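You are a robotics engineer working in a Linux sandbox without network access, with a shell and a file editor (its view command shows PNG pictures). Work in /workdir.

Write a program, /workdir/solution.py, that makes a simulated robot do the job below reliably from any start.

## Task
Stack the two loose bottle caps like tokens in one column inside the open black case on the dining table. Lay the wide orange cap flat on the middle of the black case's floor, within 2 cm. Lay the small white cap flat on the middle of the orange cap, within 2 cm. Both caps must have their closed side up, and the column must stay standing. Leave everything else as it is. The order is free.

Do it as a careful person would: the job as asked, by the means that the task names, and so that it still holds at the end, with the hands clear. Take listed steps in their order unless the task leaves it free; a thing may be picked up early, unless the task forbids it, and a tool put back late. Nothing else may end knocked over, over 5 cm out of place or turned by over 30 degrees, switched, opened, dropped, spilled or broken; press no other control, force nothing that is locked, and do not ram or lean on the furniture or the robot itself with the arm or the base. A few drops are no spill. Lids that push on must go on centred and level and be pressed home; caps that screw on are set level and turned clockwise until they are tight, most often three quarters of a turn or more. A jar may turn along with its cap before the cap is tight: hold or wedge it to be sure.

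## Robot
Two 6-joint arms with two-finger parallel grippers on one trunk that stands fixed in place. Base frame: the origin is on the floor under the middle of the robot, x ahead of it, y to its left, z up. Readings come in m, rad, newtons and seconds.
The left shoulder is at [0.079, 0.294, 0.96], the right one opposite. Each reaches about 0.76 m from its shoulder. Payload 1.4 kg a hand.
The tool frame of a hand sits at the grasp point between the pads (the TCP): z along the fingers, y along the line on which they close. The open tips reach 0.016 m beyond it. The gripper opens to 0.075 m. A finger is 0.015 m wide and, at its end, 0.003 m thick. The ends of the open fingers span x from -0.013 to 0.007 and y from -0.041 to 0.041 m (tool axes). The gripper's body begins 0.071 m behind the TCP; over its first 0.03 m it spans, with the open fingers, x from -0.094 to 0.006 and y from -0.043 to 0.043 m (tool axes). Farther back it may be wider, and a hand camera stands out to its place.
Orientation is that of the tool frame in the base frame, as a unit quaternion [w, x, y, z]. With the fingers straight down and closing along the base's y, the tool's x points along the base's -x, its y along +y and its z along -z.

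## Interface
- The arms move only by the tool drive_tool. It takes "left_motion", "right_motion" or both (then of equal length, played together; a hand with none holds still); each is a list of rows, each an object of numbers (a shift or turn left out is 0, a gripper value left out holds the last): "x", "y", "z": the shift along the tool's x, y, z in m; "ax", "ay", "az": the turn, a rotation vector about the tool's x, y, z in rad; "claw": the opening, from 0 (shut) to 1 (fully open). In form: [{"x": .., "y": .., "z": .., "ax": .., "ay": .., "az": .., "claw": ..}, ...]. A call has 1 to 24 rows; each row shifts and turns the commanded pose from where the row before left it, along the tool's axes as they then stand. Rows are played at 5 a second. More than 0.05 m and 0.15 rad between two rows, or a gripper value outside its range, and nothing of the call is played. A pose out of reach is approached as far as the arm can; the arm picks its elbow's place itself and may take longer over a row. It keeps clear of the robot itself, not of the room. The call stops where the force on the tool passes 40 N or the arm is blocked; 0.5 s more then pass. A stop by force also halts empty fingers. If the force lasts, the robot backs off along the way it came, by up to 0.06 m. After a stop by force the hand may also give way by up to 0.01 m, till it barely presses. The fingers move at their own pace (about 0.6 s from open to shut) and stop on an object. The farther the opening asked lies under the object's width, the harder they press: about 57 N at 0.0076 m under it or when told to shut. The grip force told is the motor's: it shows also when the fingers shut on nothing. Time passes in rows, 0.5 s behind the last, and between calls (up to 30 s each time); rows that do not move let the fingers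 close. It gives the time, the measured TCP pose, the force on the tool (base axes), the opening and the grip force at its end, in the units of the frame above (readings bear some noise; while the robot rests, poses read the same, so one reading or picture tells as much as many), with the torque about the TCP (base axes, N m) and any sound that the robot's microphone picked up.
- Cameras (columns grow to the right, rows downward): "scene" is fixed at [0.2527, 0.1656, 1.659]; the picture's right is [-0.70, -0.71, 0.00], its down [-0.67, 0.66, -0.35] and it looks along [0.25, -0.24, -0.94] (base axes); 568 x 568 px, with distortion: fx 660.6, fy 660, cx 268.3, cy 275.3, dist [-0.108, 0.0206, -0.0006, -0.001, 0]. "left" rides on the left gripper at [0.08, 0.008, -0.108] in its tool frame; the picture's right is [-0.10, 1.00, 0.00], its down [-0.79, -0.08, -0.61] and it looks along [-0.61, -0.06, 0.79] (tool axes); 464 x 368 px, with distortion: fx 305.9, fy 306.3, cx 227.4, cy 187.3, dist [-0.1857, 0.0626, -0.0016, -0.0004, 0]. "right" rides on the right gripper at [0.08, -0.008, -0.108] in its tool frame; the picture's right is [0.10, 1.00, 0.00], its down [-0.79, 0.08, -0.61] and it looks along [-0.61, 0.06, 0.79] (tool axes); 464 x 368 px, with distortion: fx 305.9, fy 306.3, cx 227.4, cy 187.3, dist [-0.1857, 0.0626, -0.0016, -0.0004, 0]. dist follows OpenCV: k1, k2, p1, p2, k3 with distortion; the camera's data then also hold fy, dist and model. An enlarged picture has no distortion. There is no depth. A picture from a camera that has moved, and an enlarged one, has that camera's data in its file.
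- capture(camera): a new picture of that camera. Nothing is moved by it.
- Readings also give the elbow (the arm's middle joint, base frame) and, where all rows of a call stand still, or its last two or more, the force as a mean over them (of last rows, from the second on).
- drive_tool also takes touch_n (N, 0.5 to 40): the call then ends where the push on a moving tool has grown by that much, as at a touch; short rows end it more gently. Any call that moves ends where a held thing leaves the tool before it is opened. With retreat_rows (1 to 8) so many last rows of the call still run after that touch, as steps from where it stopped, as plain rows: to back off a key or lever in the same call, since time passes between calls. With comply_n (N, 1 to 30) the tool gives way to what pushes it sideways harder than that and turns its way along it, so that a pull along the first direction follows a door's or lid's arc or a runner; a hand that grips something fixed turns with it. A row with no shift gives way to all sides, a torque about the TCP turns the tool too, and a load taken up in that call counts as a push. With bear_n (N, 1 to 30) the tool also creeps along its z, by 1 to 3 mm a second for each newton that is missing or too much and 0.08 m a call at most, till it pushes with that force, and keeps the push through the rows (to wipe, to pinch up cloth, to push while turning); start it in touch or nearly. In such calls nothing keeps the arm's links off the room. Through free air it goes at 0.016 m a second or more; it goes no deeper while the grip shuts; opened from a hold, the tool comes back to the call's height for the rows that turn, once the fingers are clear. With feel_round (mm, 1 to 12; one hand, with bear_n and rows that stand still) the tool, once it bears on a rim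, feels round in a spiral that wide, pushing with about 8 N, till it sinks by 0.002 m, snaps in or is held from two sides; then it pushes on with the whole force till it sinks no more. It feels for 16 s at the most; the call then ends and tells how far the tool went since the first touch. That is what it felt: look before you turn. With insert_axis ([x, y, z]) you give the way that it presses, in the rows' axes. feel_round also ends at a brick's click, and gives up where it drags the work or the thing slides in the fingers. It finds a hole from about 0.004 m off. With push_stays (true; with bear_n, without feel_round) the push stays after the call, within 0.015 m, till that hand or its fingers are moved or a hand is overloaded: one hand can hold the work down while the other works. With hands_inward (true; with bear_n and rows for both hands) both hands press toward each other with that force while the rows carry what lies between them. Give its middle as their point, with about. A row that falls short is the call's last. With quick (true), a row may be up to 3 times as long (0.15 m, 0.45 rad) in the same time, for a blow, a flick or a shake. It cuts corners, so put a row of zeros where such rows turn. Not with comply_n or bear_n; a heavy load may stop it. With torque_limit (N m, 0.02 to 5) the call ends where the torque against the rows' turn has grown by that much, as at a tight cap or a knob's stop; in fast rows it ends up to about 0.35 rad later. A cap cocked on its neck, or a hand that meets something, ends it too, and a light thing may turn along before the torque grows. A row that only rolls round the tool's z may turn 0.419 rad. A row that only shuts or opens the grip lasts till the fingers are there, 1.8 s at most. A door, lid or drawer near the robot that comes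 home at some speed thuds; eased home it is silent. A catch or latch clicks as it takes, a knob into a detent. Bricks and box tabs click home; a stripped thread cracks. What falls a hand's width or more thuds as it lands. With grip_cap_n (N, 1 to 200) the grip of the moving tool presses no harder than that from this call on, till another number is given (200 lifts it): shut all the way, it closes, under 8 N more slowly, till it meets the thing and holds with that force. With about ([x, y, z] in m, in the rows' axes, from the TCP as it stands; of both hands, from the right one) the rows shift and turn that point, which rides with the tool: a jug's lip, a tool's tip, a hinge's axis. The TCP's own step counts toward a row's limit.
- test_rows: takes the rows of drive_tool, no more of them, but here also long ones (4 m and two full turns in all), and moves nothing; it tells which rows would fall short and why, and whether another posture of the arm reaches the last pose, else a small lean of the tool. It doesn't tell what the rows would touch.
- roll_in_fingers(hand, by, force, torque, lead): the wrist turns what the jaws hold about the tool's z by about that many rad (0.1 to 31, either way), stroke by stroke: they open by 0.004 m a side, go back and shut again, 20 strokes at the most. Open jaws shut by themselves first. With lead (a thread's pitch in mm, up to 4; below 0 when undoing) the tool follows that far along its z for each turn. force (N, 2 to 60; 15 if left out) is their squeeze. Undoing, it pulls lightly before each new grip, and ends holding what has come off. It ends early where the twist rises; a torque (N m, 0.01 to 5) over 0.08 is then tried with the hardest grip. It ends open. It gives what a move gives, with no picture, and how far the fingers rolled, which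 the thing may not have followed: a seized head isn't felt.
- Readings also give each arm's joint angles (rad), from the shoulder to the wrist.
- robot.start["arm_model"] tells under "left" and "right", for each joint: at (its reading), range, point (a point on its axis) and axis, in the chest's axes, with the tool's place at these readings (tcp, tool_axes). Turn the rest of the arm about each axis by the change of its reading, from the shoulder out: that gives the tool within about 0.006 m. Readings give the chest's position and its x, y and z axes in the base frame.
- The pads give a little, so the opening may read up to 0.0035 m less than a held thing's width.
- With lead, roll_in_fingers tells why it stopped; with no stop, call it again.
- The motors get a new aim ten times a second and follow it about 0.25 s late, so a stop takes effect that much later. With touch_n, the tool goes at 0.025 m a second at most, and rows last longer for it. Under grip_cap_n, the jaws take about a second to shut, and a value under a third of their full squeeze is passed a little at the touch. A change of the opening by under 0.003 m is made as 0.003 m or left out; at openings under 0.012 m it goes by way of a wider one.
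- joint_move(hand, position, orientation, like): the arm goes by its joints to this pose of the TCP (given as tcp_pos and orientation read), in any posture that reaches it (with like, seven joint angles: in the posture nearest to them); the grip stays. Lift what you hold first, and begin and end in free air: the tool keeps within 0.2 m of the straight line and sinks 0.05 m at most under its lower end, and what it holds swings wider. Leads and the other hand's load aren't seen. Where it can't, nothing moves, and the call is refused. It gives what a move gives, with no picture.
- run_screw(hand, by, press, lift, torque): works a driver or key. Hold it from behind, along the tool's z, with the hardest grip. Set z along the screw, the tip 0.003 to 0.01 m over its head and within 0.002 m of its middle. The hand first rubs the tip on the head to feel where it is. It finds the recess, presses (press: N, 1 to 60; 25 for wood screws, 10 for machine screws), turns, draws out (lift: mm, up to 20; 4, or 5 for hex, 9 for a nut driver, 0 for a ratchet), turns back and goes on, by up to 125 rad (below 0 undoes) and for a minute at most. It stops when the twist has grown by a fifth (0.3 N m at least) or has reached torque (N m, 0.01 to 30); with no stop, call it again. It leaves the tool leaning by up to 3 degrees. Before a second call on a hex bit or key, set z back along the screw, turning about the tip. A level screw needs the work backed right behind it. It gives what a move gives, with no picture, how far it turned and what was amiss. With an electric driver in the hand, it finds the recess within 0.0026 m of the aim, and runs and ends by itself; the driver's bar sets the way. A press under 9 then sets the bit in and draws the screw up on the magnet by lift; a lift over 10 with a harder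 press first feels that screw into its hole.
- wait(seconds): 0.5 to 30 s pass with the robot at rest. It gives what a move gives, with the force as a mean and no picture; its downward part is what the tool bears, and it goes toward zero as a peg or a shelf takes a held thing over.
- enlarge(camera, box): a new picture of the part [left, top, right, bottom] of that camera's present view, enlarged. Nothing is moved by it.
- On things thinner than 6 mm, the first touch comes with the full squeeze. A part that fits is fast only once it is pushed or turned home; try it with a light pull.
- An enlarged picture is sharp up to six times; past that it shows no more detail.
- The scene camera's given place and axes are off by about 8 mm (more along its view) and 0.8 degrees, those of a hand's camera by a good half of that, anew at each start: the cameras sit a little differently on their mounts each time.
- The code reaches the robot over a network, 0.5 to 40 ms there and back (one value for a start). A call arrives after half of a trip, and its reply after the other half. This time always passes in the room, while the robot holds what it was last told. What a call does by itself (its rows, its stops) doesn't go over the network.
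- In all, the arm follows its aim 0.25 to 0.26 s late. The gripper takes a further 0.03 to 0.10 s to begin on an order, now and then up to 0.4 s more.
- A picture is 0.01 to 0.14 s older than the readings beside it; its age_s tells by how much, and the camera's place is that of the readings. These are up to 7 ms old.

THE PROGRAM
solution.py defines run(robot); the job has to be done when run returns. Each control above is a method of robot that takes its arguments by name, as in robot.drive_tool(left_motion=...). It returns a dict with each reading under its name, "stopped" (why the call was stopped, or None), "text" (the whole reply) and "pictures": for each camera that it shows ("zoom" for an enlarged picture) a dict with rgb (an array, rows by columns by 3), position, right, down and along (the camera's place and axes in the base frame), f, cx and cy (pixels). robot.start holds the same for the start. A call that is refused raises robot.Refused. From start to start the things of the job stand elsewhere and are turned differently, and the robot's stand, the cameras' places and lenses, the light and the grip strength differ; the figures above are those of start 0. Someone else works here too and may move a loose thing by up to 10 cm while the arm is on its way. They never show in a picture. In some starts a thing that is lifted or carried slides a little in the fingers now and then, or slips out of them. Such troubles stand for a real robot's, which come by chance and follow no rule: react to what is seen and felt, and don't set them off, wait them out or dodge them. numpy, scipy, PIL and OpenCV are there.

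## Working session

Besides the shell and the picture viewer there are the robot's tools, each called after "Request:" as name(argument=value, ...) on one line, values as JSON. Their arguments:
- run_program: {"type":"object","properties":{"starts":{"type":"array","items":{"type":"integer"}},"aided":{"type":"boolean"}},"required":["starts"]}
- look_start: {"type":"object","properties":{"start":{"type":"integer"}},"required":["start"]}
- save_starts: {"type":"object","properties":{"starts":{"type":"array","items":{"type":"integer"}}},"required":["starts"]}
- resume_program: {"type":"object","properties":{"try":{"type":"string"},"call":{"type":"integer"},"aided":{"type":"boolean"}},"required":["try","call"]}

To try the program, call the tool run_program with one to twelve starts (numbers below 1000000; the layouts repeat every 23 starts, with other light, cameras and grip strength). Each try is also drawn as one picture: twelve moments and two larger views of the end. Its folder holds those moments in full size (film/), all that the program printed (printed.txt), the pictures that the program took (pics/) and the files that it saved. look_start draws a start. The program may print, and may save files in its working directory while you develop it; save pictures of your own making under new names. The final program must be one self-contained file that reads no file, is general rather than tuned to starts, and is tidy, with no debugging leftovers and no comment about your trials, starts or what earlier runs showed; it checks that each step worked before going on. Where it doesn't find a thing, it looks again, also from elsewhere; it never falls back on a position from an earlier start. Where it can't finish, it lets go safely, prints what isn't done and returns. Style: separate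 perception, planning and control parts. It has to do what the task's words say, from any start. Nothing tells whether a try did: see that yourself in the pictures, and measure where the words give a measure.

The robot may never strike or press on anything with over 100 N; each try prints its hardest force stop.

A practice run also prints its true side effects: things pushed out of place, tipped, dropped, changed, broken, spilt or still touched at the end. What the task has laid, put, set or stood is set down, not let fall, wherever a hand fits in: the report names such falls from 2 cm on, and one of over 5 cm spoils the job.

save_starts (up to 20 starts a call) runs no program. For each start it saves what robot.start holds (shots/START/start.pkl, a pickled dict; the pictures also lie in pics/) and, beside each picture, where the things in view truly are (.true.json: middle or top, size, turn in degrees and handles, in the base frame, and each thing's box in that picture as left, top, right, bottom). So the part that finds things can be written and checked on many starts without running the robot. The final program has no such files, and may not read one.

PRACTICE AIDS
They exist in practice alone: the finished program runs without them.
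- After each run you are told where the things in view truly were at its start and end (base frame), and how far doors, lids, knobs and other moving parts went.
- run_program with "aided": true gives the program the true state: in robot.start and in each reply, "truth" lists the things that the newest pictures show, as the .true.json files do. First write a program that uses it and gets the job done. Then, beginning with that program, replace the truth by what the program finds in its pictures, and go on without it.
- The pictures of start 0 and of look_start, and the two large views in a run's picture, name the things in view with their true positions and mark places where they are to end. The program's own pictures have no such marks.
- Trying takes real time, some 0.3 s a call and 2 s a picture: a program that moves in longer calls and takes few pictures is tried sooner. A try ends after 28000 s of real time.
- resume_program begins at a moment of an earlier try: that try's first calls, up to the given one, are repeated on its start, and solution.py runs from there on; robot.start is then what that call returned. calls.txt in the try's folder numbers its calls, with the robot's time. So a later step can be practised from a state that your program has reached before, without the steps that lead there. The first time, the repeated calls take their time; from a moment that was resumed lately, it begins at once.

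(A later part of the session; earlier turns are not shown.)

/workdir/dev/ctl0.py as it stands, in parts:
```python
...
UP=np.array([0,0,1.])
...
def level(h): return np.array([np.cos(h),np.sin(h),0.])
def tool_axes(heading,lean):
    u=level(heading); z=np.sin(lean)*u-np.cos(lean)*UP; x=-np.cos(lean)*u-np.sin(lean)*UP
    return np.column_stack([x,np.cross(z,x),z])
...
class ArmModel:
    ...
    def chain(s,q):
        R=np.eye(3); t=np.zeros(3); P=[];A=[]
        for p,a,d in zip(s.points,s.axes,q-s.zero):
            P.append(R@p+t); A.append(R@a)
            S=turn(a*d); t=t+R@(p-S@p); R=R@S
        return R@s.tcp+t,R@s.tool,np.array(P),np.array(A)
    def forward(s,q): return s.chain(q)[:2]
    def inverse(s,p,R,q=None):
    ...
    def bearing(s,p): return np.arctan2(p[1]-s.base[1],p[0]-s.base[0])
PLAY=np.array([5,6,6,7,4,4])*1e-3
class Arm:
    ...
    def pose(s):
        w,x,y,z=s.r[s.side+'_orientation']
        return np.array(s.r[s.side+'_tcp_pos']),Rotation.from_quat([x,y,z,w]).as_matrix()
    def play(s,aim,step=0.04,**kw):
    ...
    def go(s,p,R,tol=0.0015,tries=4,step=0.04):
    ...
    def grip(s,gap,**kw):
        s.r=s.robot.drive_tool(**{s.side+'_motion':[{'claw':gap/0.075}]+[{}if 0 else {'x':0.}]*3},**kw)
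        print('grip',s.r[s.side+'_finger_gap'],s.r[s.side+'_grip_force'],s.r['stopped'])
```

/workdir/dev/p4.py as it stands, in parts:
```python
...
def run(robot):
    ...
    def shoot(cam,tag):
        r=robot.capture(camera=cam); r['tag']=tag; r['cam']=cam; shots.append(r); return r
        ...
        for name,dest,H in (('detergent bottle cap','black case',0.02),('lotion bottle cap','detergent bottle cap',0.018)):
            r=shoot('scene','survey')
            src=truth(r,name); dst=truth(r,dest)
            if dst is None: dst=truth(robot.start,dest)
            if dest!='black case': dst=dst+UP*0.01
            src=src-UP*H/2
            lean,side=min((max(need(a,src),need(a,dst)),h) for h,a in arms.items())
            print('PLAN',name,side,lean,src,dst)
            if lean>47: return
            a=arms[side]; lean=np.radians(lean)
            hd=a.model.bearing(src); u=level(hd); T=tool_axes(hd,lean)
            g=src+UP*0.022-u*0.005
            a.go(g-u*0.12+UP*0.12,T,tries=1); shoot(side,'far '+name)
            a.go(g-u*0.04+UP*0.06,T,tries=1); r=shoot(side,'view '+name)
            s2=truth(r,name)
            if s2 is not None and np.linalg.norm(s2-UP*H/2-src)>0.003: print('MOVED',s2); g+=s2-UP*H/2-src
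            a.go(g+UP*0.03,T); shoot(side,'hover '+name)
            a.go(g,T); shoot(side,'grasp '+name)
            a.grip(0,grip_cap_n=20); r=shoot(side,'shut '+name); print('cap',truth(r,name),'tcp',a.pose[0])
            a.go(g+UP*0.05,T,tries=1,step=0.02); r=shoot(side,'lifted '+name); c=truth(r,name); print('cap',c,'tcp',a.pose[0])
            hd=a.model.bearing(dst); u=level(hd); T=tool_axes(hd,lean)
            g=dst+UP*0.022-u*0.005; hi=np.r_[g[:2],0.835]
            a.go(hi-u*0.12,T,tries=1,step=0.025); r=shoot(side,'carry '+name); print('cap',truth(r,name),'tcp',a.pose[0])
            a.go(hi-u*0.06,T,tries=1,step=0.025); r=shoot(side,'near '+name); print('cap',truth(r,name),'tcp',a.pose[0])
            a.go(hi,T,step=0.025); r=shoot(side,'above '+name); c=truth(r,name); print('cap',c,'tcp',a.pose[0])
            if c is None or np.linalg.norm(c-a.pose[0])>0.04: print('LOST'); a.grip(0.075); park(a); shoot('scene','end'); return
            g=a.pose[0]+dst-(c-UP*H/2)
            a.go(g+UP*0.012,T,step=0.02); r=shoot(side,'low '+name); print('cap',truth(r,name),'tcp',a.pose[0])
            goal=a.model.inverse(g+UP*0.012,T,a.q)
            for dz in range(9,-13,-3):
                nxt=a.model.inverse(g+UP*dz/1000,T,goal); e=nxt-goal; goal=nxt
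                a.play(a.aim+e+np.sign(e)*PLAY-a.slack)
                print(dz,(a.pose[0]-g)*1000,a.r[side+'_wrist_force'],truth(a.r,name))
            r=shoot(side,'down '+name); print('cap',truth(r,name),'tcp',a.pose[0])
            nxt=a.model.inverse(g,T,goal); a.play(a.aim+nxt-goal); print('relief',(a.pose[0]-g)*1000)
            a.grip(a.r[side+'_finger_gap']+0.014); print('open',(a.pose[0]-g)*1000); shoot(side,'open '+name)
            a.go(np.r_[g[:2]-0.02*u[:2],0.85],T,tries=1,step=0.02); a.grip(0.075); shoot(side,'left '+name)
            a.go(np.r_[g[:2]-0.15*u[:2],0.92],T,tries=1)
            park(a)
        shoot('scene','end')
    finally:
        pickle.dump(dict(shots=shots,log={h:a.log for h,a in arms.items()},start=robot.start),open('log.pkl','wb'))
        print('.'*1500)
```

View /workdir/dev/v.png

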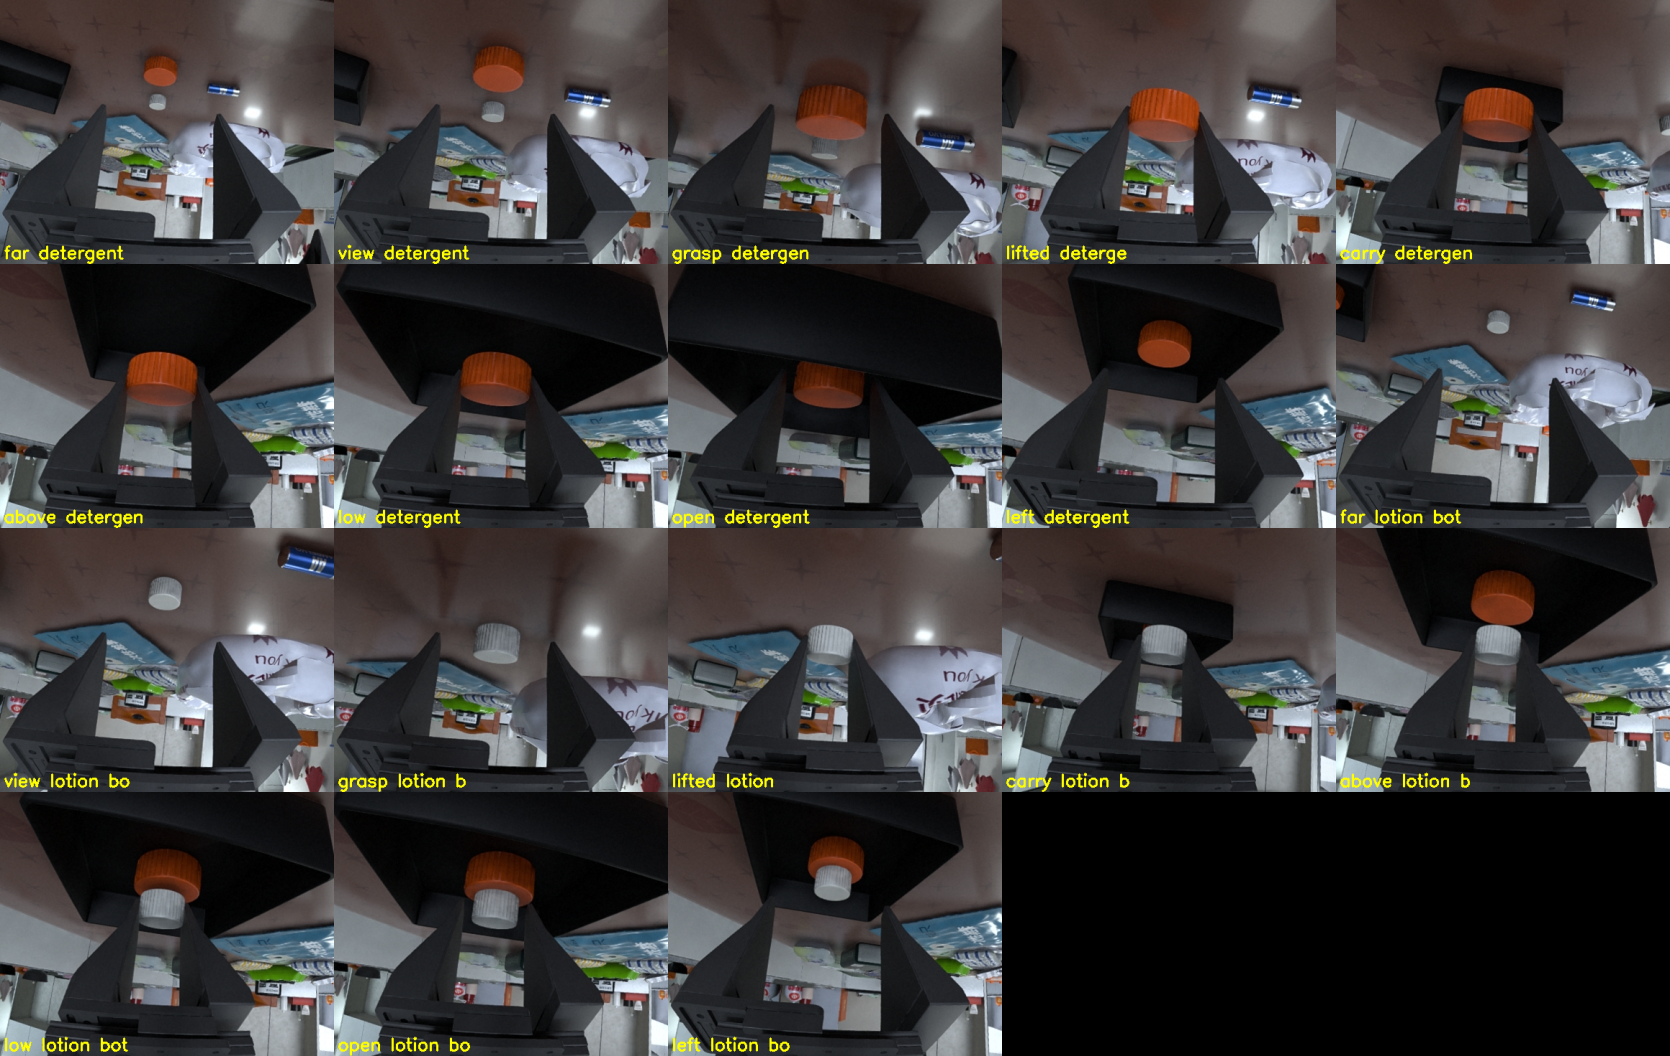

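```bash
cd /workdir; python3 - <<'E'
import pickle,numpy as np
np.set_printoptions(precision=0,suppress=True,linewidth=200)
L=pickle.load(open('runs/006_start0/log.pkl','rb'))
for a0,a1,q0,q1,sl in L['log']['right'][:44]:
    print('daim',(a1-a0)*1000,'dq',(q1-q0)*1000,'aim-q',(a1-q1)*1000,'elbow',round(q1[2],2))
E
```

```text
daim [-1304.  -579.   464.  -321.    11.  -601.] dq [-1313.  -585.   472.  -314.    10.  -606.] aim-q [ 9.  6. -8. -7.  1.  5.] elbow 1.96
daim [1460.  325.  164. -671.   -3.   17.] dq [1459.  308.  178. -670.    2.   23.] aim-q [ 10.  23. -21.  -8.  -4.  -1.] elbow 2.13
daim [ -19.  399. -272. -136.   -5.  -14.] dq [ -10.  410. -287. -136.   -9.  -11.] aim-q [ 0. 11. -6. -8. -0. -3.] elbow 1.85
daim [   0.  178. -162.  -12.   12.   -3.] dq [   2.  178. -155.  -21.    7.   -1.] aim-q [ -2.  11. -14.   1.   5.  -5.] elbow 1.69
daim [ -1.   0.  -7.  23. -11.  -2.] dq [  0.   3. -16.  21.  -5.  -4.] aim-q [-3.  8. -5.  3. -1. -3.] elbow 1.68
daim [  -1.   61.   46. -116.   10.   10.] dq [  -4.   61.   35. -107.    2.    4.] aim-q [-0.  8.  6. -6.  7.  3.] elbow 1.71
daim [  13. -115.  -70.  179.    0.  -10.] dq [  7. -91. -63. 171.   2.  -4.] aim-q [  5. -16.  -8.   9.   5.  -3.] elbow 1.66
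daim [-381.  -52.   71.  -34.  -10.   10.] dq [-375.  -59.   75.  -26.   -2.    4.] aim-q [ -1.  -9. -12.   1.  -3.   3.] elbow 1.73
daim [  14.  226. -394.  174.    0.  -10.] dq [  10.  210. -408.  182.   -2.   -2.] aim-q [ 3.  7.  2. -7. -1. -4.] elbow 1.32
daim [ -16.  323. -568.  259.   10.    0.] dq [ -10.  314. -552.  242.    4.   -2.] aim-q [ -2.  16. -14.  10.   4.  -2.] elbow 0.77
daim [ 14.   9. -16.  17. -10.  10.] dq [  7.  12. -22.  20.  -6.   2.] aim-q [ 5. 12. -9.  7.  0.  5.] elbow 0.75
daim [-13. -15.  18. -17.  12.   0.] dq [ -5.   0.  14. -11.   9.   0.] aim-q [-3. -3. -5.  1.  3.  5.] elbow 0.76
daim [ 12.  -3. -20.  22. -13.   0.] dq [  5.  -2. -13.  23.  -5.   3.] aim-q [  4.  -4. -13.   0.  -5.   2.] elbow 0.75
daim [   0.   53.   82. -138.   10.    0.] dq [   2.   40.   63. -128.    2.   -1.] aim-q [ 2.  9.  7. -9.  3.  3.] elbow 0.81
daim [-11.   1.   7.  18.   0.   0.] dq [-6.  4. 27.  2.  1.  1.] aim-q [ -3.   6. -13.   7.   2.   2.] elbow 0.84
daim [ 15. -15. -32.   2.   0.   0.] dq [  7.  -2. -35.   9.   2.   0.] aim-q [ 4. -6. -9.  1.  0.  2.] elbow 0.8
daim [-12.   0.  27. -21. -11.   0.] dq [ -5.   0.   3.  -5. -10.   2.] aim-q [ -3.  -6.  15. -15.  -1.   0.] elbow 0.81
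daim [-0. 16.  5. -8.  8.  0.] dq [  0.   2.  12. -11.   3.   0.] aim-q [ -3.   7.   8. -12.   4.   0.] elbow 0.82
daim [-0.  4.  4. -8.  0.  0.] dq [  0.   0.   6. -10.   0.   0.] aim-q [ -3.  11.   6. -10.   4.   0.] elbow 0.83
daim [-0.  4.  4. -8.  0.  0.] dq [ 0.  0. 10. -9.  0.  0.] aim-q [ -3.  15.   0. -10.   4.   0.] elbow 0.84
daim [-0.  4.  4. -8.  0.  0.] dq [ 0.  5.  0. -4.  0.  0.] aim-q [ -3.  15.   4. -14.   4.   0.] elbow 0.84
daim [10.  4.  4. -8.  0.  0.] dq [  5.   5.   4. -12.   0.   0.] aim-q [ 2. 14.  4. -9.  4.  0.] elbow 0.84
daim [-10.   4.   3.  -8.   0.   0.] dq [ -5.   4.   6. -15.   0.   0.] aim-q [-3. 14.  1. -2.  4.  0.] elbow 0.85
daim [-0.  5.  3. -8.  0.  0.] dq [ 0.  0.  0. -6.  0.  0.] aim-q [-3. 19.  4. -4.  4.  0.] elbow 0.85
daim [-0.  5.  3. -7.  0.  0.] dq [ 0.  2.  2. -7.  0.  0.] aim-q [-3. 22.  5. -4.  4.  0.] elbow 0.85
daim [ -0. -18. -13.  31.  -0.  -0.] dq [ 0. -2.  0.  0.  0.  0.] aim-q [-3.  6. -8. 26.  4.  0.] elbow 0.85
daim [  13. -193.  115.  104.    2.  -10.] dq [   7. -175.  114.  101.    2.   -8.] aim-q [  3. -12.  -7.  16.   2.  -1.] elbow 0.96
daim [   0. -633.  733. -151.    3.   14.] dq [   0. -638.  726. -146.    2.    5.] aim-q [ 5. -7.  2. -4.  5.  7.] elbow 1.69
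daim [-1085.  -577.   257.   543.   -10.   -11.] dq [-1075.  -587.   257.   544.     5.     4.] aim-q [ -5.   2.   2.  -4. -10.  -8.] elbow 1.94
daim [1454.  648. -231. -676.   -7.   -7.] dq [1445.  646. -224. -677.  -16.   -9.] aim-q [ 4.  4. -5. -4. -1. -6.] elbow 1.72
daim [ -11.  381. -378.   20.   17.   10.] dq [  -3.  372. -372.    5.    7.    5.] aim-q [ -4.  13. -11.  12.   9.  -1.] elbow 1.35
daim [  12.  228. -292.   68.    2.  -11.] dq [   3.  228. -293.   70.    5.   -6.] aim-q [  5.  13. -11.  10.   6.  -5.] elbow 1.05
daim [-11.  48.  44. -95. -11.  11.] dq [ -1.  47.  33. -82.  -1.   3.] aim-q [-6. 13.  1. -3. -4.  3.] elbow 1.09
daim [ 14. -87. -80. 159.  15. -13.] dq [  7. -54. -80. 164.  10.  -8.] aim-q [  5. -22.  -4.  -1.  10.  -7.] elbow 1.01
daim [-385. -432.  753. -351.  -11.   11.] dq [-373. -431.  736. -335.    7.   10.] aim-q [ -7. -23.  14. -17.  -8.  -6.] elbow 1.75
daim [  -2.  221. -375.  170.  -10.   -7.] dq [  -4.  190. -352.  145.  -10.   -5.] aim-q [ -5.   8. -10.   8.  -8.  -8.] elbow 1.4
daim [  12.  307. -552.  264.    0.   -2.] dq [   4.  304. -559.  272.   -7.   -5.] aim-q [ 4. 12. -3.  0. -1. -5.] elbow 0.84
daim [-12.   3.  19. -22.  15.  11.] dq [-4.  9. -5. -1.  7.  1.] aim-q [ -4.   6.  21. -21.   6.   5.] elbow 0.83
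daim [ 12. -18.  12.  -7.   0.   2.] dq [  5.  -2.  10. -11.   2.   2.] aim-q [  3. -10.  22. -17.   4.   6.] elbow 0.84
daim [-13.  -4.   2.  18. -10.   0.] dq [-5. -2. 28.  0. -2.  3.] aim-q [ -5. -11.  -4.   1.  -4.   3.] elbow 0.87
daim [  0.  38. -15. -62.  -2. -13.] dq [ -2.   9. -17. -52.  -4.  -5.] aim-q [-3. 18. -2. -9. -1. -5.] elbow 0.85
daim [12. 17. 26. 18. 10.  0.] dq [ 4. 28. 21. 12.  4. -1.] aim-q [ 5.  7.  4. -3.  5. -4.] elbow 0.87
daim [-12. -23. -19. -22. -10.   0.] dq [ -5.  -2. -13. -11.  -2.   0.] aim-q [ -3. -14.  -2. -13.  -3.  -4.] elbow 0.86
daim [13. -9. 18. 17.  0.  0.] dq [ 7. -9. 21.  2.  2. -2.] aim-q [  3. -13.  -5.   2.  -5.  -2.] elbow 0.88
```

```bash
cd /workdir; cat > dev/p5.py <<'E'
def run(robot):
    a=Arm(robot,'right'); l=Arm(robot,'left')
    l.go(np.r_[l.model.base[:2],1.0]+0.28*level(0.7),tool_axes(0.7,np.radians(25)),tries=1)
    hd=0.37; u=level(hd); T=tool_axes(hd,np.radians(38)); p=np.r_[a.model.base[:2],0.86]+0.615*u
    rec=[]
    def note(tag):
        _,_,P,A=a.model.chain(a.q); tcp=a.pose[0]
        Jm=np.vstack([np.cross(A,tcp-P).T,A.T]); w=np.r_[a.r['right_wrist_force'],a.r['right_ft_torque']]
        rec.append((tag,a.aim.copy(),a.q,Jm.T@w,tcp-p))
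    def still():
        a.r=robot.drive_tool(right_motion=[{'x':0.}]*4); note('still')
    a.play(a.model.inverse(p-0.2*u+0.1*UP,T)); note('far'); still()
    a.play(a.model.inverse(p,T,a.q)); note('arrive'); still(); still()
    for j in (2,3,1):
        for s in [1,1,1,1,-1,-1,-1,-1,-1,-1,1,1]:
            aim=a.aim.copy(); aim[j]+=s*0.008; a.play(aim); note(f'j{j} {s}')
        still()
    a.play(a.model.inverse(p-0.2*u+0.1*UP,T)); note('far'); still()
    pickle.dump(rec,open('rec.pkl','wb'))
E
cat dev/ctl0.py dev/p5.py > solution.py
```

```text
(no output)
```

Request:
run_program(starts=[0], aided=true)

```text
start 0: the program ran to its end; ended at 43 s after 47 calls; force stops 0; side effects: none; picture: runs/007_start0/film.png
truly, at the start (base frame, m): detergent bottle cap middle [0.439, 0.043, 0.77], turned -45.0 degrees; black case top [0.639, -0.076, 0.764], turned -163.0 degrees; lotion bottle cap middle [0.51, 0.114, 0.769], turned -45.0 degrees; aa battery middle [0.39, 0.135, 0.767], turned -45.0 degrees; plastic carrier bag middle [0.524, 0.387, 0.806]; storage case middle [0.639, -0.076, 0.779], turned -163.0 degrees; overshoe pouch middle [0.731, 0.201, 0.769], turned -105.0 degrees
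truly, at the end (base frame, m): detergent bottle cap middle [0.439, 0.043, 0.77], turned -45.0 degrees; black case top [0.639, -0.076, 0.764], turned -163.0 degrees; lotion bottle cap middle [0.51, 0.114, 0.769], turned -45.0 degrees; storage case middle [0.639, -0.076, 0.779], turned -163.0 degrees; plastic carrier bag middle [0.524, 0.387, 0.806]; aa battery middle [0.39, 0.135, 0.767], turned -45.0 degrees
left t 2.1 go [0.2742 0.4805 1.    ] [[-1.7, -1.3, -2.1]] [1.8, 0.1, 1.0] 0.075
```

```bash
cd /workdir; python3 - <<'E'
import pickle,numpy as np,glob
rec=pickle.load(open(sorted(glob.glob('runs/*/rec.pkl'))[-1],'rb'))
q0=rec[2][2]
f=lambda v,k=0:' '.join(f'{x:5.{k}f}' for x in v)
for t,aim,q,tau,d in rec: print(f'{t:7s} q',f((q-q0)[:4]*1000),'| aim-q',f((aim-q)[:4]*1000),'| tau',f(tau[:4],2),'| d',f(d*1000,1))
E
```

```text
far     q    -4  -904  1035  -109 | aim-q     2    -8     7   -11 | tau  0.76 -0.54 -2.19 -1.50 | d -186.7 -74.0  97.9
still   q    -4  -904  1037  -110 | aim-q     2    -8     5   -10 | tau  0.13 -0.04 -1.05 -0.79 | d -186.9 -74.2  97.6
arrive  q     0     0     0     0 | aim-q    -2    16   -14     8 | tau -0.33  1.89  3.44  2.99 | d   0.2  -0.3   5.0
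still   q     0     0     0     0 | aim-q    -2    16   -14     8 | tau -0.16  1.08  2.32  2.12 | d   0.2  -0.3   5.1
still   q     0     0     0     0 | aim-q    -2    16   -14     8 | tau  0.21  1.13  2.03  1.76 | d   0.3  -0.3   5.1
j2 1    q     0     5    -5     7 | aim-q    -2    11    -1     1 | tau  0.67 -0.89 -1.38 -1.11 | d  -0.3  -0.6   3.1
j2 1    q     0     7     4     7 | aim-q    -2     9    -2     1 | tau -0.63 -0.97 -1.40 -1.10 | d  -2.4  -1.3  -0.1
j2 1    q     0    11    -2    14 | aim-q    -2     5    12    -6 | tau  0.03 -0.67 -0.53 -0.27 | d  -3.5  -1.6  -2.1
j2 1    q     0    11    14     8 | aim-q    -2     5     4    -0 | tau  0.84 -1.11 -1.05 -0.63 | d  -5.4  -2.2  -6.7
j2 -1   q     0    16     7     7 | aim-q    -2     0     3     1 | tau -0.14 -1.47 -2.43 -2.00 | d  -4.4  -1.7  -7.1
j2 -1   q     0    16     0    14 | aim-q    -2     0     2    -6 | tau  0.25  1.43  2.41  2.03 | d  -4.3  -1.8  -5.8
j2 -1   q     0    16     0     7 | aim-q    -2     0    -6     1 | tau  0.53  1.00  1.65  1.37 | d  -2.8  -1.0  -5.0
j2 -1   q     0    16   -10    12 | aim-q    -2     0    -4    -4 | tau  0.02  1.61  2.12  1.62 | d  -1.5  -1.0  -1.9
j2 -1   q    -2    16   -16    12 | aim-q     0     0    -6    -4 | tau  0.15  1.28  2.37  2.09 | d   0.0  -0.2   0.5
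j2 -1   q     0    18   -37    17 | aim-q    -2    -2     7    -9 | tau  0.13 -1.21 -2.09 -1.80 | d   2.8   1.5   6.8
j2 1    q    -2    18    -5     0 | aim-q     0    -2   -17     8 | tau  0.57  1.29  2.08  1.73 | d  -0.2  -0.6  -3.5
j2 1    q     0    16    -5     1 | aim-q    -2     0    -9     7 | tau  0.67 -0.81 -1.98 -1.84 | d  -1.3  -0.3  -3.0
still   q     0    18    -5     3 | aim-q    -2    -2    -9     5 | tau  0.27 -0.32 -0.52 -0.44 | d  -1.5  -0.1  -3.4
j3 1    q     0    18    -3     3 | aim-q    -2    -2   -11    13 | tau -0.60 -0.77 -1.34 -1.15 | d  -1.4  -0.3  -3.9
j3 1    q    -2    18    -7    21 | aim-q     0    -2    -7     3 | tau -0.16  0.10 -0.06 -0.12 | d  -4.0  -1.7  -4.1
j3 1    q    -2    18   -17    42 | aim-q     0    -2     3   -10 | tau  0.02  1.00  1.92  1.72 | d  -6.1  -2.6  -3.3
j3 1    q     2    18    -5    35 | aim-q    -4    -2    -9     5 | tau  0.03  1.47  2.30  1.89 | d  -8.0  -1.6  -6.8
j3 -1   q     0    18    -9    36 | aim-q    -2    -2    -5    -4 | tau  0.15  0.80  1.10  0.87 | d  -7.1  -2.4  -5.6
j3 -1   q    -2    18   -12    26 | aim-q     0    -2    -2    -2 | tau  0.16  0.46  1.48  1.48 | d  -4.4  -1.5  -3.6
j3 -1   q    -2    18   -16    24 | aim-q     0    -2     2    -8 | tau -0.21  1.34  1.87  1.49 | d  -3.0  -1.4  -2.2
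j3 -1   q     0    18   -14    12 | aim-q    -2    -2     0    -4 | tau -0.26 -0.16 -0.88 -0.91 | d  -0.6  -0.2  -0.6
j3 -1   q    -2    16   -16     7 | aim-q     0     0     2    -7 | tau -0.33 -1.04 -1.77 -1.51 | d   0.6  -0.2   0.1
j3 -1   q    -2    18    -9    -4 | aim-q     0    -2    -5    -4 | tau -0.18  0.86  1.11  0.86 | d   1.2   0.6  -1.5
j3 1    q    -2    18    -9     0 | aim-q     0    -2    -5    -0 | tau  0.10  0.58 -0.06 -0.37 | d   0.7   0.1  -1.4
j3 1    q     0    18     5    -4 | aim-q    -2    -2   -19    12 | tau -0.04  1.51  2.11  1.63 | d  -2.1  -0.4  -6.1
still   q    -2    18     5    -4 | aim-q     0    -2   -19    12 | tau  0.04  0.80  0.34 -0.02 | d  -1.9  -0.7  -5.8
j1 1    q    -2    18     4     0 | aim-q     0     6   -18     8 | tau -0.00  0.05 -0.13 -0.16 | d  -2.2  -1.0  -6.2
j1 1    q     0    18     7     0 | aim-q    -2    14   -21     8 | tau -0.11  0.27  1.09  1.11 | d  -3.5  -0.8  -7.9
j1 1    q    -2    21     5     0 | aim-q     0    19   -19     8 | tau -0.11  0.70  1.22  1.06 | d  -3.2  -1.3  -9.2
j1 1    q     0    30     0     5 | aim-q    -2    18   -14     3 | tau  0.05  1.84  3.09  2.63 | d  -4.3  -0.5 -12.8
j1 -1   q    -2    30     9    -7 | aim-q     0    10   -23    15 | tau -0.34 -0.22 -0.01  0.10 | d  -3.4  -1.0 -15.1
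j1 -1   q     0    30    -2     5 | aim-q    -2     2   -12     3 | tau  0.16  1.58  2.56  2.12 | d  -3.8  -0.8 -12.5
j1 -1   q    -2    30    -2     1 | aim-q     0    -6   -12     7 | tau  0.22 -0.51 -1.26 -1.20 | d  -2.6  -0.9 -11.5
j1 -1   q    -2    26     5    -6 | aim-q     0   -10   -19    14 | tau  0.24 -0.28 -1.56 -1.64 | d  -2.7  -1.0 -11.5
j1 -1   q    -2    23     0     7 | aim-q     0   -15   -14     1 | tau  0.50 -0.07 -0.85 -0.94 | d  -3.1  -1.6  -8.6
j1 -1   q    -2    18    -3     8 | aim-q     0   -18   -11    -0 | tau -0.10  0.91  0.36 -0.05 | d  -2.5  -0.6  -4.0
j1 1    q    -4    16    -2     7 | aim-q     2    -8   -12     1 | tau -0.14 -1.66 -3.51 -3.16 | d  -1.9  -1.3  -3.6
j1 1    q    -2    14     7     0 | aim-q     0     2   -21     8 | tau -0.20 -0.44 -1.08 -1.02 | d  -2.8  -1.2  -5.5
still   q    -2    14     7     0 | aim-q     0     2   -21     8 | tau -0.26 -0.35 -1.02 -0.98 | d  -2.9  -1.1  -5.6
far     q    -2  -909  1046  -131 | aim-q     0    -3    -4    11 | tau -0.57 -0.79 -2.60 -1.85 | d -184.7 -71.4  98.9
still   q    -2  -909  1046  -131 | aim-q     0    -3    -4    11 | tau -0.10 -0.73 -1.71 -1.10 | d -185.1 -71.5  98.5
```

```bash
cd /workdir; cat > dev/p6.py <<'E'
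def truth(r,name):
    for t in r['truth']:
        if t['name']==name: return np.array(t.get('centre',t.get('top')))
def run(robot):
    PLAY[:]=np.array([4,12,7,6,4,4])*1e-3
    a=Arm(robot,'right'); l=Arm(robot,'left'); name='detergent bottle cap'
    l.go(np.r_[l.model.base[:2],1.0]+0.28*level(0.7),tool_axes(0.7,np.radians(25)),tries=1)
    src=truth(robot.start,name)-UP*0.01; dst=truth(robot.start,'black case'); lean=np.radians(39)
    hd=a.model.bearing(src); u=level(hd); T=tool_axes(hd,lean); g=src+UP*0.020-u*0.005
    a.go(g-u*0.04+UP*0.06,T,tries=1); a.go(g+UP*0.03,T); a.go(g,T); a.grip(0,grip_cap_n=20); a.go(g+UP*0.055,T,tries=1)
    hd=a.model.bearing(dst); u=level(hd); T=tool_axes(hd,lean); g=dst+UP*0.020-u*0.005
    a.go(np.r_[g[:2],0.835]-u*0.12,T,tries=1); a.go(np.r_[g[:2],0.835],T,tries=1)
    def say(tag):
        d=a.pose[0]-g; c=truth(a.r,name)-dst-UP*0.01
        print(f'  {tag} t={a.r["t"]} rad/z {d@u*1000:.1f} {d[2]*1000:.1f} cap {c@u*1000:.0f} {c[2]*1000:.0f}',a.r['right_wrist_force'],a.r['stopped'],[x for x in a.r['text'].split('\n') if not x.startswith(('left','right_','chest','t:','right joints'))])
    def rows(v,n): 
        v=a.model.forward(a.aim)[1].T@v; return [dict(x=float(v[0]),y=float(v[1]),z=float(v[2]))]*n
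    for mode in ['bear2','bear1','touch3','touch2','plain']:
      for rep in range(2):
        a.go(g+UP*0.04,T,tries=1); a.go(g+UP*0.012,T,tries=1); say(mode+' start')
        if mode.startswith('bear'):
            ax=a.model.forward(a.aim)[1].T@(-UP)
            a.r=robot.drive_tool(right_motion=[{'x':0.}]*(10 if rep else 20),bear_n=float(mode[4:]),insert_axis=[float(x) for x in ax]); say('bear')
        elif mode.startswith('touch'):
            a.r=robot.drive_tool(right_motion=rows(-UP*0.003,12),touch_n=float(mode[5:])); say('touch')
        else:
            for k in range(6):
                a.r=robot.drive_tool(right_motion=rows(-UP*0.002,3)); say('step')
        a.r=robot.wait(seconds=0.5); say('wait')
        a.r=robot.drive_tool(right_motion=rows(UP*0.01,4)); say('up40')
        a.aim=a.q+np.array([0,-12,-7,6,0,0])*1e-3; a.slack=np.array([0,-12,-7,6,0,0])*1e-3
    print('.'*1500)
E
cat dev/ctl0.py dev/p6.py > solution.py
```

```text
(no output)
```

Request:
run_program(starts=[0], aided=true)

```text
start 0: the program ran to its end; ended at 87 s after 73 calls; force stops 0; side effects: orange jug/cap is still touched; picture: runs/008_start0/film.png
truly, at the start (base frame, m): detergent bottle cap middle [0.439, 0.043, 0.77], turned -45.0 degrees; black case top [0.639, -0.076, 0.764], turned -163.0 degrees; lotion bottle cap middle [0.51, 0.114, 0.769], turned -45.0 degrees; aa battery middle [0.39, 0.135, 0.767], turned -45.0 degrees; plastic carrier bag middle [0.524, 0.387, 0.806]; storage case middle [0.639, -0.076, 0.779], turned -163.0 degrees; overshoe pouch middle [0.731, 0.201, 0.769], turned -105.0 degrees
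truly, at the end (base frame, m): detergent bottle cap middle [0.636, -0.077, 0.775], turned -66.0 degrees; lotion bottle cap middle [0.51, 0.114, 0.769], turned -45.0 degrees; storage case middle [0.64, -0.076, 0.779], turned -163.0 degrees; overshoe pouch middle [0.731, 0.201, 0.769], turned -105.0 degrees; plastic carrier bag middle [0.524, 0.387, 0.806]; aa battery middle [0.39, 0.135, 0.767], turned -45.0 degrees; tissue pack middle [0.974, 0.199, 0.786], turned -75.0 degrees
step t=73.5 rad/z 5.3 -1.6 cap 4 0 [-2.6, -2.0, 5.3] None []
  step t=74.6 rad/z 8.7 -2.0 cap 8 0 [-3.7, -1.9, 7.0] None []
  wait t=75.6 rad/z 8.8 -2.0 cap 8 0 [-3.4, -2.2, 7.5] None []
  up40 t=77.0 rad/z -0.5 0.7 cap -2 1 [-3.5, -2.2, -0.1] None []
right t 77.7 go [ 0.6343 -0.0778  0.824 ] [[-9.5, -5.7, -12.9]] [6.1, 2.7, -3.5] 0.0446
right t 78.4 go [ 0.6343 -0.0778  0.796 ] [[2.8, 0.7, 10.6]] [-7.3, -2.4, 2.3] 0.0446
  plain start t=78.4 rad/z 2.8 22.6 cap 2 23 [-7.3, -2.4, 2.3] None []
  step t=79.5 rad/z -0.3 8.1 cap -2 8 [1.4, 1.4, 1.6] None []
  step t=80.7 rad/z 0.7 6.8 cap -1 7 [1.6, 0.7, 1.5] None []
  step t=81.8 rad/z -0.1 -0.1 cap -2 1 [0.2, 1.2, 1.9] None []
  step t=82.9 rad/z 3.1 -0.8 cap 2 0 [-3.5, -0.9, 2.6] None []
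  step t=84.0 rad/z 5.5 -1.5 cap 4 0 [-10.4, -3.8, 4.2] None []
  step t=85.1 rad/z 8.0 -1.3 cap 7 0 [-4.8, -1.5, 4.9] None []
  wait t=86.1 rad/z 8.2 -1.1 cap 7 0 [-3.4, -1.4, 6.0] None []
  up40 t=87.4 rad/z -1.5 1.6 cap -3 1 [0.3, 0.7, -2.1] None []
............................................................................................................................................................................................................................................................................................................................................................................................................................................................................................................................................................................................................................................................................................................................................................................................................................................................................................................................................................................................................................................................................................................................................................................................................................................................................................................................................................................................................................................................................................................................................................
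```

```bash
cd /workdir; grep '^  ' $(ls -d runs/* | tail -1)/printed.txt | cut -c1-260
```

```text
  bear2 start t=18.6 rad/z -0.3 9.9 cap -2 10 [-3.5, -0.9, 1.9] None []
  bear t=23.1 rad/z 8.1 -1.5 cap 7 0 [-2.3, 0.3, 5.4] None []
  wait t=24.1 rad/z 8.2 -1.5 cap 7 0 [-2.6, -0.9, 4.8] None []
  up40 t=25.4 rad/z -2.0 1.8 cap -4 1 [1.2, 0.9, -2.7] None []
  bear2 start t=27.0 rad/z -2.3 14.4 cap -4 15 [5.6, 1.5, 0.8] None []
  bear t=29.5 rad/z 2.7 -0.9 cap 2 0 [-1.0, -0.2, 4.1] None []
  wait t=30.5 rad/z 2.8 -0.9 cap 2 0 [-1.9, -1.1, 3.3] None []
  up40 t=31.8 rad/z -9.5 4.1 cap -11 4 [-4.5, -2.4, -1.4] None []
  bear1 start t=33.5 rad/z -0.7 16.1 cap -2 17 [1.5, 0.2, 1.7] None []
  bear t=38.0 rad/z 5.0 -1.1 cap 4 0 [-3.3, -0.4, 5.2] None []
  wait t=39.0 rad/z 5.1 -1.1 cap 4 0 [-2.7, -1.0, 5.3] None []
  up40 t=40.3 rad/z -6.5 2.2 cap -9 1 [0.6, 0.7, -2.8] None []
  bear1 start t=42.0 rad/z 0.4 14.0 cap -1 15 [-12.8, -5.2, 0.6] None []
  bear t=44.5 rad/z 3.2 -0.7 cap 2 0 [-1.6, -0.1, 2.5] None []
  wait t=45.5 rad/z 3.3 -0.6 cap 2 0 [-2.0, -0.1, 3.1] None []
  up40 t=46.8 rad/z -7.2 8.1 cap -9 7 [0.4, 0.8, -3.0] None []
  touch3 start t=48.7 rad/z 0.2 18.0 cap -1 19 [-4.6, -2.1, 3.0] None []
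  touch t=49.6 rad/z -1.8 14.1 cap -3 14 [0.4, 0.1, -0.8] stopped in row 2 (right hand): the force on the tool changed by as much as was asked; the commanded pose now lies on the row's line, as far along as the tool got ["stopped in row 2 (right hand): the for
  wait t=50.6 rad/z -1.7 14.1 cap -3 14 [-0.3, -0.5, -1.1] None []
  up40 t=51.9 rad/z -4.4 44.7 cap -6 44 [1.8, 0.2, -2.0] None []
  touch3 start t=53.5 rad/z -3.0 9.0 cap -4 9 [0.7, 0.8, 3.0] None []
  touch t=54.4 rad/z -4.9 5.5 cap -6 5 [-1.9, 0.1, 0.0] stopped in row 2 (right hand): the force on the tool changed by as much as was asked; the commanded pose now lies on the row's line, as far along as the tool got ["stopped in row 2 (right hand): the force
  wait t=55.4 rad/z -5.9 7.0 cap -7 7 [-4.3, -1.5, 0.2] None []
  up40 t=56.7 rad/z -6.9 35.7 cap -9 35 [1.4, -0.4, -2.7] None []
  touch2 start t=58.3 rad/z 2.3 15.8 cap 0 16 [4.3, 2.2, 1.3] None []
  touch t=59.1 rad/z -1.8 13.4 cap -4 13 [-5.1, -1.3, 0.2] stopped in row 1 (right hand): the force on the tool changed by as much as was asked; the commanded pose now lies on the row's line, as far along as the tool got ["stopped in row 1 (right hand): the fo
  wait t=60.1 rad/z -1.6 13.4 cap -4 13 [0.1, 0.8, -0.5] None []
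  up40 t=61.4 rad/z -4.0 43.6 cap -6 43 [2.8, 0.1, -2.8] None []
  touch2 start t=63.0 rad/z -1.1 12.5 cap -2 13 [-12.1, -3.7, 1.3] None []
  touch t=64.0 rad/z -3.7 8.5 cap -5 8 [4.2, 1.5, 0.7] stopped in row 2 (right hand): the force on the tool changed by as much as was asked; the commanded pose now lies on the row's line, as far along as the tool got ["stopped in row 2 (right hand): the force 
  wait t=65.0 rad/z -3.8 8.4 cap -5 8 [3.6, 0.5, -0.9] None []
  up40 t=66.3 rad/z -5.0 39.3 cap -7 38 [0.8, 0.0, -2.4] None []
  plain start t=67.9 rad/z -4.5 8.2 cap -6 9 [4.8, 1.3, 0.5] None []
  step t=69.0 rad/z -5.1 1.7 cap -7 2 [-0.7, -0.8, 0.8] None []
  step t=70.2 rad/z -3.8 -0.7 cap -6 0 [-11.2, -3.7, 2.9] None []
  step t=71.3 rad/z -1.5 -1.1 cap -3 0 [-6.6, -2.0, 4.2] None []
  step t=72.4 rad/z 1.2 -1.0 cap -0 0 [-3.2, -1.7, 4.9] None []
  step t=73.5 rad/z 5.3 -1.6 cap 4 0 [-2.6, -2.0, 5.3] None []
  step t=74.6 rad/z 8.7 -2.0 cap 8 0 [-3.7, -1.9, 7.0] None []
  wait t=75.6 rad/z 8.8 -2.0 cap 8 0 [-3.4, -2.2, 7.5] None []
  up40 t=77.0 rad/z -0.5 0.7 cap -2 1 [-3.5, -2.2, -0.1] None []
  plain start t=78.4 rad/z 2.8 22.6 cap 2 23 [-7.3, -2.4, 2.3] None []
  step t=79.5 rad/z -0.3 8.1 cap -2 8 [1.4, 1.4, 1.6] None []
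  step t=80.7 rad/z 0.7 6.8 cap -1 7 [1.6, 0.7, 1.5] None []
  step t=81.8 rad/z -0.1 -0.1 cap -2 1 [0.2, 1.2, 1.9] None []
  step t=82.9 rad/z 3.1 -0.8 cap 2 0 [-3.5, -0.9, 2.6] None []
  step t=84.0 rad/z 5.5 -1.5 cap 4 0 [-10.4, -3.8, 4.2] None []
  step t=85.1 rad/z 8.0 -1.3 cap 7 0 [-4.8, -1.5, 4.9] None []
  wait t=86.1 rad/z 8.2 -1.1 cap 7 0 [-3.4, -1.4, 6.0] None []
  up40 t=87.4 rad/z -1.5 1.6 cap -3 1 [0.3, 0.7, -2.1] None []
```

```bash
cd /workdir; python3 - <<'E'
s=open('dev/p4.py').read()
s=s.replace("def run(robot):\n","def run(robot):\n    import sys; sys.stdout=open('out.txt','w')\n    PLAY[:]=np.array([4,11,7,6,4,4])*1e-3\n")
s=s.replace("print('.'*1500)","sys.stdout.flush(); sys.stdout=sys.__stdout__")
s=s.replace("            if lean>47: return\n","            if lean>47: return\n            lean=max(lean+1,22)\n")
s=s.replace("a.go(hi,T,step=0.025)","a.go(hi,T,tries=2,step=0.025)").replace("a.go(g+UP*0.012,T,step=0.02)","a.go(g+UP*0.012,T,tries=1,step=0.02)")
s=s.replace("            g=a.pose[0]+dst-(c-UP*H/2)\n","            d2=truth(r,dest)\n            if d2 is not None and np.linalg.norm(d2[:2]-dst[:2])>0.004: print('DEST MOVED',d2); dst[:2]=d2[:2]; a.go(np.r_[dst[:2],0.835],T); r=shoot(side,'above '+name); c=truth(r,name)\n            g=a.pose[0]+dst-(c-UP*H/2)\n")
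s=s.replace("a.play(a.aim+e+np.sign(e)*PLAY-a.slack)\n","a.play(a.aim+e)\n").replace("range(9,-13,-3)","range(8,-13,-4)")
s=s.replace("                print(dz,(a.pose[0]-g)*1000,a.r[side+'_wrist_force'],truth(a.r,name))\n","                print(dz,(a.pose[0]-g)*1000,a.r[side+'_wrist_force'],truth(a.r,name))\n                if a.pose[0][2]-g[2]<0.001 and a.pose[0][2]-g[2]>dz/1000+0.004: break\n")
s=s.replace("g=src+UP*0.022-u*0.005","g=src+UP*0.020-u*0.005")
s=s.replace("r=shoot(side,'near '+name); print('cap',truth(r,name),'tcp',a.pose[0])","r=shoot(side,'near '+name); print('cap',truth(r,name),'tcp',a.pose[0]); shoot('scene','nearscene')")
open('dev/p7.py','w').write(s)
E
cat dev/ctl0.py dev/p7.py > solution.py
```

```text
(no output)
```

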